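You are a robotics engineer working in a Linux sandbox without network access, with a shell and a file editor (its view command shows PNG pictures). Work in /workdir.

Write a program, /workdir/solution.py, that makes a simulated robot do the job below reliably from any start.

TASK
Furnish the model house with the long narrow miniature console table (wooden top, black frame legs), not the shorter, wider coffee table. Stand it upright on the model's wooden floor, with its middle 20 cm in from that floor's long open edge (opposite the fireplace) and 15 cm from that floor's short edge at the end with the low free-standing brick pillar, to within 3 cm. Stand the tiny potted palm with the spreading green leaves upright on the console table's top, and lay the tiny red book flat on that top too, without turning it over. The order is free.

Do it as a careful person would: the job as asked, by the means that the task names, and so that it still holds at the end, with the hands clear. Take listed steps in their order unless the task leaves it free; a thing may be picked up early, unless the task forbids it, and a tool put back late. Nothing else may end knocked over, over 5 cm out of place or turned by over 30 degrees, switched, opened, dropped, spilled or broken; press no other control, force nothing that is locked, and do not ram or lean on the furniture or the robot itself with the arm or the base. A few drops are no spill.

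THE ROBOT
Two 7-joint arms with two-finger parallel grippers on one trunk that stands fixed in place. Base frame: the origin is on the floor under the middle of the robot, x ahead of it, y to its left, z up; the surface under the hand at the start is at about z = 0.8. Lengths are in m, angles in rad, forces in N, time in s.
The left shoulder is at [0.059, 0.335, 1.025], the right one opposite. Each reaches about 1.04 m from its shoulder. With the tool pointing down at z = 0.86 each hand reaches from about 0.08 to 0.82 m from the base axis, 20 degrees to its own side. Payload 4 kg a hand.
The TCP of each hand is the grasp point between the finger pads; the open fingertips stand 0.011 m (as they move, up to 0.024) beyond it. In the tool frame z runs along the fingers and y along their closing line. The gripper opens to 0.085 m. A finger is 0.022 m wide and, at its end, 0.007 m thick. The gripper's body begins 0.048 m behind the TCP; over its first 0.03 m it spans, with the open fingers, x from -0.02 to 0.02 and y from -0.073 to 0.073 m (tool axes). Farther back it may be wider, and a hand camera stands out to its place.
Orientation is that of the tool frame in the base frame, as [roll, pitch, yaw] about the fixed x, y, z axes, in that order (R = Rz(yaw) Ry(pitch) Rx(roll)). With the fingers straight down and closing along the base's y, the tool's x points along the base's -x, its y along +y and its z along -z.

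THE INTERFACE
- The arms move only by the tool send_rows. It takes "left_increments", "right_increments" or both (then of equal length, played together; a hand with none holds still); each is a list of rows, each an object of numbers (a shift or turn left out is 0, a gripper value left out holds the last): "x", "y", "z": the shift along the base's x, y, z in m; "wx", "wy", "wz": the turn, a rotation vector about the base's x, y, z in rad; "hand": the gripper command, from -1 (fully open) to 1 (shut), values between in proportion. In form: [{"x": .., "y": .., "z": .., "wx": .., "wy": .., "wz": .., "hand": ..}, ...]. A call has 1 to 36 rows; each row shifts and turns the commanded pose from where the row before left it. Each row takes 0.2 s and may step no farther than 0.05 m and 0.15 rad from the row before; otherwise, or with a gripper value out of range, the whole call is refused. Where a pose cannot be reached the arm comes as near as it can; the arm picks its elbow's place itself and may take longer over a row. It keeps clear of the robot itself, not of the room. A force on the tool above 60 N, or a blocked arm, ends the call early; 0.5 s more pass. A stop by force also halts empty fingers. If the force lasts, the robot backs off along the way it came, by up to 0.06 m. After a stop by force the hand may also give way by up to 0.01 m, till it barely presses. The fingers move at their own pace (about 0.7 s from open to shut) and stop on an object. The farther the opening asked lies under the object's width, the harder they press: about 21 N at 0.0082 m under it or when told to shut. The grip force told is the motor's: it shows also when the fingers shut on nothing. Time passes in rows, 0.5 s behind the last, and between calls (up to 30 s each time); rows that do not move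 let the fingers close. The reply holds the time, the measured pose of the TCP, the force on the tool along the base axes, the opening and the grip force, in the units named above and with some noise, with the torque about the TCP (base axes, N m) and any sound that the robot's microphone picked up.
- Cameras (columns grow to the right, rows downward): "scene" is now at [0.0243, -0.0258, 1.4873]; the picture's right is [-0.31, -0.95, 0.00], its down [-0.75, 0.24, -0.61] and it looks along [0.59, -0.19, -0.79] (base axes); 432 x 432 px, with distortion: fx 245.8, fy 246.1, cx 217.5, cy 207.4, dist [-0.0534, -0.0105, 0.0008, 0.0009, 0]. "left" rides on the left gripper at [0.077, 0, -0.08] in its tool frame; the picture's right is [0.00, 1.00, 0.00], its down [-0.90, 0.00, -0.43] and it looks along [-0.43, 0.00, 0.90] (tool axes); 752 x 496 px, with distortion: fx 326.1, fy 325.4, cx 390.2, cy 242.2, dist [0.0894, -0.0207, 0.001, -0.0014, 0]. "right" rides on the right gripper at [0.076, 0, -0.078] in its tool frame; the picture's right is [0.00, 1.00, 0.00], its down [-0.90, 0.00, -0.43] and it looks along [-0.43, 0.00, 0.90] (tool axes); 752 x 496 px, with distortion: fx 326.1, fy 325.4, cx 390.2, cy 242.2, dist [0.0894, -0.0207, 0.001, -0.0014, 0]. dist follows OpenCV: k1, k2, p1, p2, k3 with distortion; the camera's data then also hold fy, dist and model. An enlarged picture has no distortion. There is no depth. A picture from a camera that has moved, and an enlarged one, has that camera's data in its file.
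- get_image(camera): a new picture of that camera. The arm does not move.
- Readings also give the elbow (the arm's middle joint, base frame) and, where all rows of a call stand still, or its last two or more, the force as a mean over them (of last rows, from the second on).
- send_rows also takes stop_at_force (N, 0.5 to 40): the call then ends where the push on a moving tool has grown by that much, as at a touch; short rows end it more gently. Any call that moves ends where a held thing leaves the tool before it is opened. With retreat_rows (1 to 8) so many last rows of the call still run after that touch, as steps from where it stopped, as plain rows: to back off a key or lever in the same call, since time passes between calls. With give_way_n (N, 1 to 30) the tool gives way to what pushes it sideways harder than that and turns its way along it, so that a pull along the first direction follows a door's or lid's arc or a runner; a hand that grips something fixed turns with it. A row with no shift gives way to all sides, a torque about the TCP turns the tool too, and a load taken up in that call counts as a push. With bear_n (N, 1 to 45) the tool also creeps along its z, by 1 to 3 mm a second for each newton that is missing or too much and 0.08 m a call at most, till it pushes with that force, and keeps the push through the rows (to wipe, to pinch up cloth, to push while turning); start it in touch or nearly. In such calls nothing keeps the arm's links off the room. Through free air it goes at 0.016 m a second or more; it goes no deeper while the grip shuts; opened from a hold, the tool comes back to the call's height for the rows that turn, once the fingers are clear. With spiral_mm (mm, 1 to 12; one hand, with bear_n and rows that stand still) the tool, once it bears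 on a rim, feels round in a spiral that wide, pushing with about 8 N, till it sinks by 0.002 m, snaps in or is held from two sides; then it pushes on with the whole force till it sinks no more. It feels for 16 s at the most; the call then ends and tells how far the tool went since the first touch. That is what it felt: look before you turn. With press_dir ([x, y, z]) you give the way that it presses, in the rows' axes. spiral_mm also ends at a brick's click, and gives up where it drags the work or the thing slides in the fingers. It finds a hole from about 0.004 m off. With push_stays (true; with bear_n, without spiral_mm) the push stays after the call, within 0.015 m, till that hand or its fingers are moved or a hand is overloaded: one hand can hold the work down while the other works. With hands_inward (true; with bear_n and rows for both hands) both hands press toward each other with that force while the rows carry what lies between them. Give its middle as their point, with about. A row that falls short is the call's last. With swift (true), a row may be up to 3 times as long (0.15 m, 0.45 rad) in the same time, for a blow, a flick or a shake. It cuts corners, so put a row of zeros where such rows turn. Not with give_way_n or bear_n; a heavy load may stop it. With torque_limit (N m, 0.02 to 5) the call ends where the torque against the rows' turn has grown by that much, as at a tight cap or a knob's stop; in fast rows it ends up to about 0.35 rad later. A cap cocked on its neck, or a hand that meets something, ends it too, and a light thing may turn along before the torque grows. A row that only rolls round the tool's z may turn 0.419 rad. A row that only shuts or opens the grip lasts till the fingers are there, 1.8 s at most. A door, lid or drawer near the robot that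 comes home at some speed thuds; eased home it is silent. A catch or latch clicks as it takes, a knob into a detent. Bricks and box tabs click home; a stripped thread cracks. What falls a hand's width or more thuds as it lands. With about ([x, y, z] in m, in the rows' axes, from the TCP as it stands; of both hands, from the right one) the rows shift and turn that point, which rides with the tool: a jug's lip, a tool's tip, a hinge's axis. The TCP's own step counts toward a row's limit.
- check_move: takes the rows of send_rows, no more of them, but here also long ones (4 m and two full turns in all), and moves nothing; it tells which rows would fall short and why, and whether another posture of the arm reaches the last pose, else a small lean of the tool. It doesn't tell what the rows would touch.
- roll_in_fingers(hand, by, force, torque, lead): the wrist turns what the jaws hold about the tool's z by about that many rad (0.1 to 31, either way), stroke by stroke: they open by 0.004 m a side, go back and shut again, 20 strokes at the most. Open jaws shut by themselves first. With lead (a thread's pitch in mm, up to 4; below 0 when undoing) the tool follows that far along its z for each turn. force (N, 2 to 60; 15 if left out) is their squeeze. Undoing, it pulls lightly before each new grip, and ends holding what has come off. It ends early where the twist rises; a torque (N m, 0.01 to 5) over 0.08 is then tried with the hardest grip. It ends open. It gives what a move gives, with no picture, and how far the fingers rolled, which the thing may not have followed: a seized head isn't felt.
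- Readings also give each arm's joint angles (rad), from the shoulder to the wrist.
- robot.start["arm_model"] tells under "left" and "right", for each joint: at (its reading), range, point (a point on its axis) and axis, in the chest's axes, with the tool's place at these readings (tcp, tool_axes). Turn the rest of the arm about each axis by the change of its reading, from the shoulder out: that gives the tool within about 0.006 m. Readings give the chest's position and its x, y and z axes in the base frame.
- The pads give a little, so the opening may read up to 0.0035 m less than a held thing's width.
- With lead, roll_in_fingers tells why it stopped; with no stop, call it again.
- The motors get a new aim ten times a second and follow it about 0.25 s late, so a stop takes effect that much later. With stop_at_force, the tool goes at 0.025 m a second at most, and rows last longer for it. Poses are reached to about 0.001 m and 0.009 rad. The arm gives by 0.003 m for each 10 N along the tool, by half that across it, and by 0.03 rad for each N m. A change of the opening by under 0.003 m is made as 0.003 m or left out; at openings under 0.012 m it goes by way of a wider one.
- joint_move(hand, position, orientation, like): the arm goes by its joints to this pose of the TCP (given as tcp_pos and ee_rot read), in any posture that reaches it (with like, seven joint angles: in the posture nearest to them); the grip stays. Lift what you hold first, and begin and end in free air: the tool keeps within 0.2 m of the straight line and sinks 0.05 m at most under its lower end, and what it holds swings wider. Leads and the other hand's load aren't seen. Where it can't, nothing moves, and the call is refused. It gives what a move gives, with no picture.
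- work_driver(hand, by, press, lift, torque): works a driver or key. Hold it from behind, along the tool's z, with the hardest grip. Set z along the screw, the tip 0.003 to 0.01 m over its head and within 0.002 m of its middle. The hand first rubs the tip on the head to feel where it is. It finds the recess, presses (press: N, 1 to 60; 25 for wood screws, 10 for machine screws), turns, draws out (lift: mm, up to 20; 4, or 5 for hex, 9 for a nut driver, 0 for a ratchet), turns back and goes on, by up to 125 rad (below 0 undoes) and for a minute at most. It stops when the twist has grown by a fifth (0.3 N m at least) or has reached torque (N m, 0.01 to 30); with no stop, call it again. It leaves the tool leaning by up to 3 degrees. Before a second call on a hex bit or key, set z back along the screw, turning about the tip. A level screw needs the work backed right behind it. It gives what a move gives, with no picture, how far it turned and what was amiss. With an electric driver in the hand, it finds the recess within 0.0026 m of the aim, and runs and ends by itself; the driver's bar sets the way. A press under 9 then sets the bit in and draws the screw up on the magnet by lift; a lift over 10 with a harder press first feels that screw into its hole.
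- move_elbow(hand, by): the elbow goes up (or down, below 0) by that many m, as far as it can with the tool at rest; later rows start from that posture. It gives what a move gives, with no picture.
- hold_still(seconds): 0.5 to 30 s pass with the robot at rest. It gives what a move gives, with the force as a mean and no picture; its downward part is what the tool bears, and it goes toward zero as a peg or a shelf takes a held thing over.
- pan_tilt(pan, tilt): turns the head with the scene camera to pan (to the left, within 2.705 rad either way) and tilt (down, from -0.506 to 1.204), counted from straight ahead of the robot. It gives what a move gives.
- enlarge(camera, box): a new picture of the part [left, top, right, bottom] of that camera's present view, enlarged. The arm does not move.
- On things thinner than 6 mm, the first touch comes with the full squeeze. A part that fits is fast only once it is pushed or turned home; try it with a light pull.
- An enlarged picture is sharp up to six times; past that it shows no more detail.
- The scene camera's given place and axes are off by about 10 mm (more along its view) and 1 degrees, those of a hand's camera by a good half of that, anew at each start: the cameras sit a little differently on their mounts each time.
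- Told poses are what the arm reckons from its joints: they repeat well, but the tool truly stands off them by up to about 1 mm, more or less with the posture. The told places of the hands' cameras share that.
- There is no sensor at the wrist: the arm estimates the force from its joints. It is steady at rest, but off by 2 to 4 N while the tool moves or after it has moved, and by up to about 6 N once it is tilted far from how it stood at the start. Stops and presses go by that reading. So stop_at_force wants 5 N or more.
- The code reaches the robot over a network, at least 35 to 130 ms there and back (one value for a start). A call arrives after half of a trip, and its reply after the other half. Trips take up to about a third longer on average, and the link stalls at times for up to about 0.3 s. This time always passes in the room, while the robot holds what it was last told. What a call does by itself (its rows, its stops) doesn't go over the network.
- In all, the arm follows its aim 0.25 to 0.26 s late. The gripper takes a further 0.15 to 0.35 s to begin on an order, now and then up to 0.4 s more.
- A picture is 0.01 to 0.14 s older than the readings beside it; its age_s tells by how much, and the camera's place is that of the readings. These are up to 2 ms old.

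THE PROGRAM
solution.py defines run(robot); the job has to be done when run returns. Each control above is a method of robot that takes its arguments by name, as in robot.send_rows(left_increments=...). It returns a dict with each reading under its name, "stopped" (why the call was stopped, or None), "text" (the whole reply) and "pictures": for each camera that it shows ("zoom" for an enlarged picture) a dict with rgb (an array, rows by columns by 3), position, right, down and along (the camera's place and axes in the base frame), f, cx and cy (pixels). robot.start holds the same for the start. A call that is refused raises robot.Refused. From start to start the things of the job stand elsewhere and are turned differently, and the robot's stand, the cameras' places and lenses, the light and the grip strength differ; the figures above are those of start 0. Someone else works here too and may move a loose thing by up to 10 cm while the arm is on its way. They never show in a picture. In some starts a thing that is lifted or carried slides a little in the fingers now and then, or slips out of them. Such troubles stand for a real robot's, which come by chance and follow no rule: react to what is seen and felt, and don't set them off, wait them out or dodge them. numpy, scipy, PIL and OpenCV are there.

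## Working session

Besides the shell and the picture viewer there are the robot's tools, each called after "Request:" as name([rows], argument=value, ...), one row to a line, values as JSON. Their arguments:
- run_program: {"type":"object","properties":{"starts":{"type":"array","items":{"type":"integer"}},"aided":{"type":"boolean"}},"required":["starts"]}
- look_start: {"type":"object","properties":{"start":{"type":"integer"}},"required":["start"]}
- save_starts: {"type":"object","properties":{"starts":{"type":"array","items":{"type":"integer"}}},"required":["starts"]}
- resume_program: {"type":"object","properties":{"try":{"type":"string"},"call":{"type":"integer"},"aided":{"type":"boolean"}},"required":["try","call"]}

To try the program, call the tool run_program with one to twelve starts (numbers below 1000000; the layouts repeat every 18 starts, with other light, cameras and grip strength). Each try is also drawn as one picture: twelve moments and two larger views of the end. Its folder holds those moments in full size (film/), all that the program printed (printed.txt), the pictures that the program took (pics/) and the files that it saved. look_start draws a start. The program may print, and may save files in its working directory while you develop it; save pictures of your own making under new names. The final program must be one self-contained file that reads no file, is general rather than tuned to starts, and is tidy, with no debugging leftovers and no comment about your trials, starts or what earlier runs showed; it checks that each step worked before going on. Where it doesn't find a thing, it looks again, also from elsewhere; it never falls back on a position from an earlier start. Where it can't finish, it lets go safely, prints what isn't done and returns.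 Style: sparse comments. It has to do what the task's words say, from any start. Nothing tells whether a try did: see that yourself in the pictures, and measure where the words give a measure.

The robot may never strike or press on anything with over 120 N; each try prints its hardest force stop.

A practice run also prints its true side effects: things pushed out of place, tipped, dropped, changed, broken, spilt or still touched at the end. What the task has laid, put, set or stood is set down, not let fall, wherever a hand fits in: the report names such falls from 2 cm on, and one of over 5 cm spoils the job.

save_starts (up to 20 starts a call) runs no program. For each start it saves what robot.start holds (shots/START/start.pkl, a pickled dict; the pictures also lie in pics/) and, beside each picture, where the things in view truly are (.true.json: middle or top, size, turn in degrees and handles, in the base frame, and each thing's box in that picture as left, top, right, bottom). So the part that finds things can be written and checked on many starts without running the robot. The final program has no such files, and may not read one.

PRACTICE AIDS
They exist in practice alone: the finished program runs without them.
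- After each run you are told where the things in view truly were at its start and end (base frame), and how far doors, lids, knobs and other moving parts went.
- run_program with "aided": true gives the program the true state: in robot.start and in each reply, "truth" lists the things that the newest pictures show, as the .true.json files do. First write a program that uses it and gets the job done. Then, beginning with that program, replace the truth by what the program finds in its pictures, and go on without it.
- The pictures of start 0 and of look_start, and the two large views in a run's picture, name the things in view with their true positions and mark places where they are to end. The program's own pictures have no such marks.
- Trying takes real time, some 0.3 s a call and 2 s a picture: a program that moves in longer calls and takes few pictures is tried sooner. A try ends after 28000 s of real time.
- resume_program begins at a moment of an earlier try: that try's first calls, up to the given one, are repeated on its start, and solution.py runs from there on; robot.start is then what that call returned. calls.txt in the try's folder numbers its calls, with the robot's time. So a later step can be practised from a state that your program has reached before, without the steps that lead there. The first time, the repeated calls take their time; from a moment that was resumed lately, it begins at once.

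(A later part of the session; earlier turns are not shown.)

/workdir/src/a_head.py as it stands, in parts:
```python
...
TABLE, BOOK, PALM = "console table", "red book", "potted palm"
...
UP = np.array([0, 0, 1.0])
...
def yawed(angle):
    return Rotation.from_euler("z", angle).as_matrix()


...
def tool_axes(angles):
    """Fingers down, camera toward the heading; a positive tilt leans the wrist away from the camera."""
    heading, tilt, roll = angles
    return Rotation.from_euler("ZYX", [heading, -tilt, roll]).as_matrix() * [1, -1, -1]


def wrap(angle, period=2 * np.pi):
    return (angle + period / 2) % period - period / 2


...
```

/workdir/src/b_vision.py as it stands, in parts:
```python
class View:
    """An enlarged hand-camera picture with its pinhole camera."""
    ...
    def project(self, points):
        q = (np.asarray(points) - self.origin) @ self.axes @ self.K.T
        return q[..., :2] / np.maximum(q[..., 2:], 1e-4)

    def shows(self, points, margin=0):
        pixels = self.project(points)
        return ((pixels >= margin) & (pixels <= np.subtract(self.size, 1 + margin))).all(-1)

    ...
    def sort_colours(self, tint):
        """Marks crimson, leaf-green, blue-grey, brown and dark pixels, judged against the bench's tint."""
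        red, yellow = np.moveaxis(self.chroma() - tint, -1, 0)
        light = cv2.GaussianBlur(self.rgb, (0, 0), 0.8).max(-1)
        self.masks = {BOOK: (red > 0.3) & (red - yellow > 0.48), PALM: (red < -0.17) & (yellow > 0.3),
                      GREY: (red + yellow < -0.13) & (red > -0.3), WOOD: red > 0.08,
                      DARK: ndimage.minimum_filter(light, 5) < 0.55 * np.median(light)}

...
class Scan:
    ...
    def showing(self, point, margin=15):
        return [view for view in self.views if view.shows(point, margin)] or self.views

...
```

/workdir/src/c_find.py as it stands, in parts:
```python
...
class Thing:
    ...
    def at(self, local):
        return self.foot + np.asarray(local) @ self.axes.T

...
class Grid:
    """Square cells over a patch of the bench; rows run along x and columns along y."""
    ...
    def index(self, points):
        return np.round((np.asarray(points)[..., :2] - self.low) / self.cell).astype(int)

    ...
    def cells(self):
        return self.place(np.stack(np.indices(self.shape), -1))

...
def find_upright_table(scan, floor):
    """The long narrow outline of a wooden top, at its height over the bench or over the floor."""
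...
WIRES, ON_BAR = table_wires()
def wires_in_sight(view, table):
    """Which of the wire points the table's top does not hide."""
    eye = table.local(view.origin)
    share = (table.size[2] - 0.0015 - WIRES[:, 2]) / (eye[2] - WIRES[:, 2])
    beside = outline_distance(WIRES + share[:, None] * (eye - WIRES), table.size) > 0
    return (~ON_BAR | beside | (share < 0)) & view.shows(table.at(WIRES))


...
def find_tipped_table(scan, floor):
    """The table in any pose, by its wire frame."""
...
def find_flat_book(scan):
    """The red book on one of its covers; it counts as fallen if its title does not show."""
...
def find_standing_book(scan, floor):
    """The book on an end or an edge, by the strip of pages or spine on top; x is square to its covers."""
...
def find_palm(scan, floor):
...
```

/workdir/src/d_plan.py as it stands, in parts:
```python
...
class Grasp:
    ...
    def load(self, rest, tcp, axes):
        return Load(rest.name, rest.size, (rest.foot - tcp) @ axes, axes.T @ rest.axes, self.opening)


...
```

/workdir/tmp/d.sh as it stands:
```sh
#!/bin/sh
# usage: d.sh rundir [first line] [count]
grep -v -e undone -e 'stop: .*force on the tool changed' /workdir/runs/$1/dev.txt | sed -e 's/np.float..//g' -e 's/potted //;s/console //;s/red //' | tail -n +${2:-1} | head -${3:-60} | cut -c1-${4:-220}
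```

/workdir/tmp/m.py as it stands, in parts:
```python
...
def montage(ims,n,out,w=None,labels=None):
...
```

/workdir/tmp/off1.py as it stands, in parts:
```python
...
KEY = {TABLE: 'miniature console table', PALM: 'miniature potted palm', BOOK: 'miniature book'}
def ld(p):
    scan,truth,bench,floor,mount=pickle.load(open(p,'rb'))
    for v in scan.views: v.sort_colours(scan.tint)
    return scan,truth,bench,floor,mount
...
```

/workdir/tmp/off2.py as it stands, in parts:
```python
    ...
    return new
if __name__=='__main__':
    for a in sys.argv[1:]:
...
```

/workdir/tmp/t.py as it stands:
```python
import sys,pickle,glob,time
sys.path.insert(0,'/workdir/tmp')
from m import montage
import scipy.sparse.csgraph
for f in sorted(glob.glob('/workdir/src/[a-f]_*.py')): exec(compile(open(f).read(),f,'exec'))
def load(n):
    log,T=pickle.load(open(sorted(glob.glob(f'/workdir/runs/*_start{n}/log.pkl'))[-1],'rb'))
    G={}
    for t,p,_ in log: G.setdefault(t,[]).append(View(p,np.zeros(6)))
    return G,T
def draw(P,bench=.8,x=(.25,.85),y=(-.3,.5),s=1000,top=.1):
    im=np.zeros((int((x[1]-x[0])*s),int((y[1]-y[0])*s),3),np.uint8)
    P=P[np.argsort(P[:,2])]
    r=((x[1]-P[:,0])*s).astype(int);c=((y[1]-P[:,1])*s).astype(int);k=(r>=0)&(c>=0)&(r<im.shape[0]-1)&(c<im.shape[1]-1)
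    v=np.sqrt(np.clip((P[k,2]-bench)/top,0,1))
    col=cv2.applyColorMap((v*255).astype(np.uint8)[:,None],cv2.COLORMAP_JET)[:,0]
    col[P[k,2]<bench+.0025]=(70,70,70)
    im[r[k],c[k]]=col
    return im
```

```bash
cd /workdir/tmp && cat > cv_.py <<'EOF'
from off2 import *
import json
def pic(run,call,mount):
    calls=[int(l.split()[0]) for l in open(f'/workdir/runs/{run}/calls.txt') if 'enlarge' in l]
    fs=sorted(glob.glob(f'/workdir/runs/{run}/pics/*_zoom.png'),key=lambda s:int(os.path.basename(s).split('_')[0]))
    f=fs[calls.index(call)]; j=json.load(open(f[:-3]+'json')); j['rgb']=cv2.imread(f)[...,::-1]
    return View(j,mount)
def closeups(run):
    """(scan number, close-up call, heading) for every grasp of a run"""
    L=open(f'/workdir/runs/{run}/dev.txt').read().split('\n'); out=[]
    for a,b in zip(L,L[1:]):
        if ' grasp ' in a and ' offset ' in b:
            nums=re.findall(r'\[([^\]]*)\]',a)
            out.append((int(a.split()[0][1:]),int(b.split()[0][1:]),a.split()[3],np.array(eval(nums[1])),b.split()[2]))
    return out
def setup(run,n,call,name,ang):
    scan,truth,bench,floor,mount=ld(f'/workdir/runs/{run}/scan{n:03d}.pkl')
    th={'table':lambda:find_upright_table(scan,floor) or find_tipped_table(scan,floor),'book':lambda:find_flat_book(scan) or find_standing_book(scan,floor),'palm':lambda:find_palm(scan,floor)}[name]()
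    v=pic(run,call,mount); v.sort_colours(scan.tint); return th,v,-tool_axes(ang)[:,1]
if __name__=='__main__':
    ims=[];lab=[]
    for run,ns in (('026_start122',(140,182,287)),('026_start123',(219,240)),('026_start120',(274,))):
        for n,call,name,ang,off in closeups(run):
            if n in ns:
                th,v,left=setup(run,n,call,name,ang); im=v.rgb[...,::-1].copy()
                W=WIRES[wires_in_sight(v,th)]
                for u in v.project(th.at(W)): cv2.circle(im,tuple(np.int32(u)),2,(0,255,0),-1)
                ims.append(im); lab.append(f'{run[-3:]} {call} {off[:6]}')
    montage(ims,3,'a.png',400,lab)
EOF
python3 cv_.py
```

```text
(no output)
```

View /workdir/tmp/a.png

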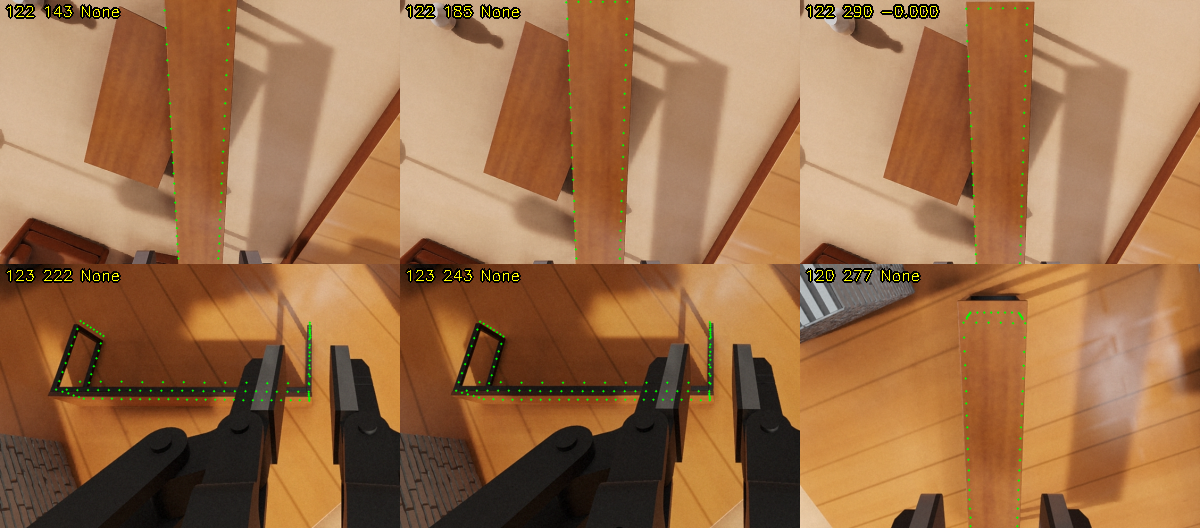

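```bash
cd /workdir && f() { sh tmp/d.sh $1 $2 $3 170 | grep -v -e "scan 4$" -e " way " -e "offset -\?0" -e carried; }; echo 118; f 026_start118 8 22 | sed -e "s/(' book.*//" -e "s/(' palm.*//"; echo 120; sh tmp/d.sh 026_start120 7 36 400 | grep -v -e " way " -e "offset -\?0" -e carried | sed -e "s/(' book.*//" -e "s/(' palm.*//" | cut -c1-130 | uniq -f3;  echo 121; sh tmp/d.sh 026_start121 7 30 400 | grep -v -e " way " -e "offset -\?0" -e carried | sed -e "s/(' book.*//" -e "s/(' palm.*//" | cut -c1-130 | uniq -f3
```

```text
118
#63 place [0.5007, -0.1466, 0.8135] 0.0
#64    stop: stopped in row 13 (left hand): the held thing left the tool; the commanded  [0.5291, -0.0587, 0.8746] 0.0195 0.0
#84 scan 4 ('table', [0.5392, -0.0209, 0.8135], 0, 0, ([0.537, -0.022, 0.831], 92.0, 0))
#92 scan 4 ('table', [0.5368, -0.0229, 0.8123], 2, 0, ([0.537, -0.022, 0.831], 92.0, 0))
#92 grasp table [0.5368, -0.0229, 0.8573] [0.0378, -0.0, 0.0] 0.023 0.033 left 0 rate 14.0
#98 picked table [0.5369, -0.0223, 0.8578] [0.037, -0.003, -0.0036] 0.0237 19.1 ([0.537, -0.022, 0.831], 92.0, 0)
#98 place [0.5207, -0.0516, 0.8135] 5.91
#101 touch True off -1.0
#113 scan 4 ('table', [0.5279, -0.054, 0.8125], 159, 0, ([0.521, -0.052, 0.831], 69.0, 0))
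#121 scan 4 ('table', [0.5209, -0.0521, 0.8136], 159, 0, ([0.521, -0.052, 0.831], 69.0, 0))
#121 grasp table [0.5209, -0.0521, 0.8586] [-0.374, -0.0, 0.0] 0.023 0.033 left 0 rate 14.1
#127 picked table [0.5211, -0.0526, 0.8583] [-0.37, -0.005, -0.0016] 0.0237 19.3 ([0.521, -0.052, 0.831], 69.0, 0)
#127 place [0.5007, -0.1546, 0.8135] 3.14
#130 touch True off 0.2
120
#60 SETBACK in take the table is no longer where it was seen
#70 scan 4
#78 scan 4 ('table!', [0.5462, 0.1595, 0.8026], -1, 54, ([0.546, 0.16, 0.821], 88.0, 49))
#86 scan 4 ('table!', [0.5467, 0.159, 0.8013], -2, 50, ([0.546, 0.16, 0.821], 88.0, 49))
#86 grasp table [0.6064, 0.1484, 0.847] [-1.5984, 0.2185, 0.0029] 0.002 0.017 left 0 rate 13.0
#92 picked table [0.6061, 0.1486, 0.8469] [-1.597, 0.222, 0.0016] 0.0024 16.6 ([0.546, 0.16, 0.821], 88.0, 50)
#92 place [0.4899, -0.0629, 0.8133] 1.2
#96 touch True off -0.4
#108 scan 4 ('table', [0.4917, -0.0626, 0.8124], 158, 0, ([0.491, -0.064, 0.831], -111.0, 0))
#116 scan 4
#162 scan 19 ('table', [0.4897, -0.0641, 0.8125], 158, 0, ([0.491, -0.064, 0.831], -111.0, 0)) 
#162 survey 0.8013 [0.4499, -0.0979, 0.8133] [0.5522, -0.5098, 3.8634, -11.0478, 5.3538, -1.1516]
#170 scan 4
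#218 scan 4 
#258 scan 4
#266 scan 4 ('table', [0.4912, -0.0651, 0.8137], 158, 0, ([0.491, -0.064, 0.831], -111.0, 0))
#274 scan 4 ('table', [0.4856, -0.0633, 0.8128], 158, 0, ([0.491, -0.064, 0.831], -111.0, 0))
#274 grasp table [0.4856, -0.0633, 0.8578] [-0.383, -0.0, 0.0] 0.023 0.033 left 0 rate 14.1
#277 offset None
#277 SETBACK in take the table is no longer where it was seen
#287 scan 4 ('table', [0.4924, -0.063, 0.8127], 158, 0, ([0.491, -0.064, 0.831], -111.0, 0))
#295 scan 4 ('table', [0.4901, -0.066, 0.8127], 160, 0, ([0.491, -0.064, 0.831], -111.0, 0))
#295 grasp table [0.4901, -0.066, 0.8577] [-0.353, -0.0, 0.0] 0.023 0.033 left 0 rate 14.1
121
#60 SETBACK in take the table is no longer where it was seen
#70 scan 4
#78 scan 4 ('table', [0.5946, 0.0973, 0.7986], 1, 0, ([0.595, 0.094, 0.818], 93.0, 0)) 
#86 scan 4 ('table', [0.5942, 0.0953, 0.7995], 3, 0, ([0.595, 0.094, 0.818], 93.0, 0)) 
#86 grasp table [0.5782, 0.0945, 0.8467] [0.0498, 0.3, 0.0] 0.023 0.029 left 0 rate 11.2
#92 picked table [0.5786, 0.0935, 0.8468] [0.05, 0.305, -0.0036] 0.0239 18.6 ([0.594, 0.094, 0.819], 93.0, 0)
#92 place [0.4993, -0.1469, 0.8122] 0.0
#95 touch True off -0.0
#107 scan 4
#115 scan 4 ('table', [0.4992, -0.1478, 0.8115], 0, 0, ([0.499, -0.146, 0.831], 90.0, 0))
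#115 grasp table [0.4992, -0.1478, 0.8565] [0.001, -0.0, 0.0] 0.023 0.033 left 0 rate 14.0
#121 picked table [0.4998, -0.1472, 0.8567] [0.002, -0.001, 0.0004] 0.0236 19.7 ([0.499, -0.147, 0.831], 90.0, 0)
#121 place [0.4993, -0.1469, 0.8122] 0.0
#124 touch True off -0.6
#136 scan 4 ('table', [0.4985, -0.1473, 0.8112], 0, 0, ([0.499, -0.147, 0.831], 90.0, 0))
#144 scan 4 
#144 grasp book [0.5818, 0.2193, 0.8231] [0.1192, -0.0, 0.0] 0.012 0.022 left 0 rate 12.4
#147 offset 6.752716903738245e-05
#149 touch True off 0.7
#152 picked book [0.5816, 0.2199, 0.824] [0.122, 0.005, -0.0006] 0.0118 15.3 ([0.585, 0.22, 0.802], 97.0, 0)
#152 place [0.4735, -0.1475, 0.8482] 0.01
#156 touch True off 1.3
```

```bash
cd /workdir/tmp && cat > mk.py <<'EOF'
from off1 import *
import collections
# light-weight index of all scans: where the table truly is and whether all of it is in view
out=[]
for p in sorted(glob.glob('/workdir/runs/01[2-8]*/scan*.pkl')+glob.glob('/workdir/runs/02[2-9]*/scan*.pkl')):
    k=int(re.findall(r'scan(\d+)',p)[0])
    if k>(200 if '/01' in p else 620): continue
    scan,truth,bench,floor,mount=pickle.load(open(p,'rb')); t=truth.get(KEY[TABLE])
    if floor is None or not t: continue
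    c=np.array(t['centre']); d=yawed(np.radians(t['yaw']))[:,1]*.061
    seen=sum(v.shows(np.array([c+d,c-d])+.018*UP,3).all() for v in scan.views)
    out.append((p,t,int(seen),len(scan.views),bool(c[2]>.826)))
pickle.dump(out,open('index.pkl','wb')); print(len(out),collections.Counter((o[2]>=3,o[4],o[1]['tilt']<5) for o in out))
EOF
python3 mk.py; cat > ev.py <<'EOF'
from off1 import *
miss=[];err={0:[],1:[]};false=[];t0=time.time()
for p,t,seen,nv,onfloor in pickle.load(open('index.pkl','rb')):
    if len(sys.argv)<2 and not (seen>=3 and t['tilt']<5): continue
    scan,truth,bench,floor,mount=ld(p); u=find_upright_table(scan,floor); tag=p[-21:-4].replace('/scan',':')
    if u is None:
        if seen>=3 and t['tilt']<5: miss.append((tag,onfloor,nv,p))
        continue
    e=(u.foot-t['centre']+.0185*UP)@yawed(np.radians(t['yaw']+90)); ey=np.degrees(wrap(u.yaw-np.radians(t['yaw']+90),np.pi))
    if t['tilt']>5 or np.linalg.norm(e)>.015: false.append((tag,seen,t['tilt'],(e*1e3).round().tolist()))
    else: err[onfloor].append(np.r_[e*1e3,ey])
for k in err: print('floor' if k else 'bench',len(err[k]),np.percentile(np.abs(err[k]),[50,95,100],axis=0).round(1).tolist())
print('missed',[m[:3] for m in miss]); print('false',false,'%.0fs'%(time.time()-t0)); pickle.dump(miss,open('miss.pkl','wb'))
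EOF
python3 ev.py
```

```text
474 Counter({(True, True, True): 150, (False, True, True): 139, (True, False, True): 72, (False, False, True): 42, (True, False, False): 34, (False, False, False): 32, (True, True, False): 4, (False, True, False): 1})
bench 72 [[0.3, 0.5, 0.7, 0.1], [1.0, 1.9, 1.5, 0.6], [2.6, 3.3, 2.0, 2.0]]
floor 133 [[0.2, 0.4, 0.5, 0.3], [4.4, 1.6, 1.3, 1.1], [10.5, 3.8, 2.2, 2.5]]
missed [('_start106:038', True, 19), ('_start109:184', True, 4), ('_start109:318', True, 4), ('_start120:116', True, 4), ('_start120:124', True, 4), ('_start120:170', True, 4), ('_start120:178', True, 4), ('_start121:107', True, 4), ('_start121:200', True, 4), ('_start121:208', True, 4), ('_start121:216', True, 4), ('_start121:254', True, 19), ('_start121:262', True, 4), ('_start121:270', True, 4), ('_start121:278', True, 4), ('_start121:294', True, 4), ('_start121:358', True, 4)]
false [] 68s
```

```bash
cd /workdir/tmp && cat > dbg.py <<'EOF'
from off1 import *
miss=pickle.load(open('miss.pkl','rb')); ims=[]
for tag,_,nv,p in [miss[k] for k in (1,3,4,7,8,9)]:
    scan,truth,bench,floor,mount=ld(p); t=truth[KEY[TABLE]]; c=np.array(t['centre'])+.0185*UP
    grid=Grid([c],.0005,.08); cells=np.insert(grid.cells(),2,c[2],-1)[::-1,::-1]
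    V=scan.showing(c); R=np.array([cv2.remap(v.rgb,np.float32(v.project(cells)),None,cv2.INTER_LINEAR) for v in V])
    a=np.uint8(R.mean(0))[...,::-1][:,60:-60]; b=draw(scan.points,bench=.81,x=(c[0]-.08,c[0]+.08),y=(c[1]-.05,c[1]+.05),s=2000,top=.05)
    ims.append((a,b))
montage([a for a,b in ims]+[b for a,b in ims],6,'a.png')
EOF
python3 dbg.py
```

```text
(no output)
```

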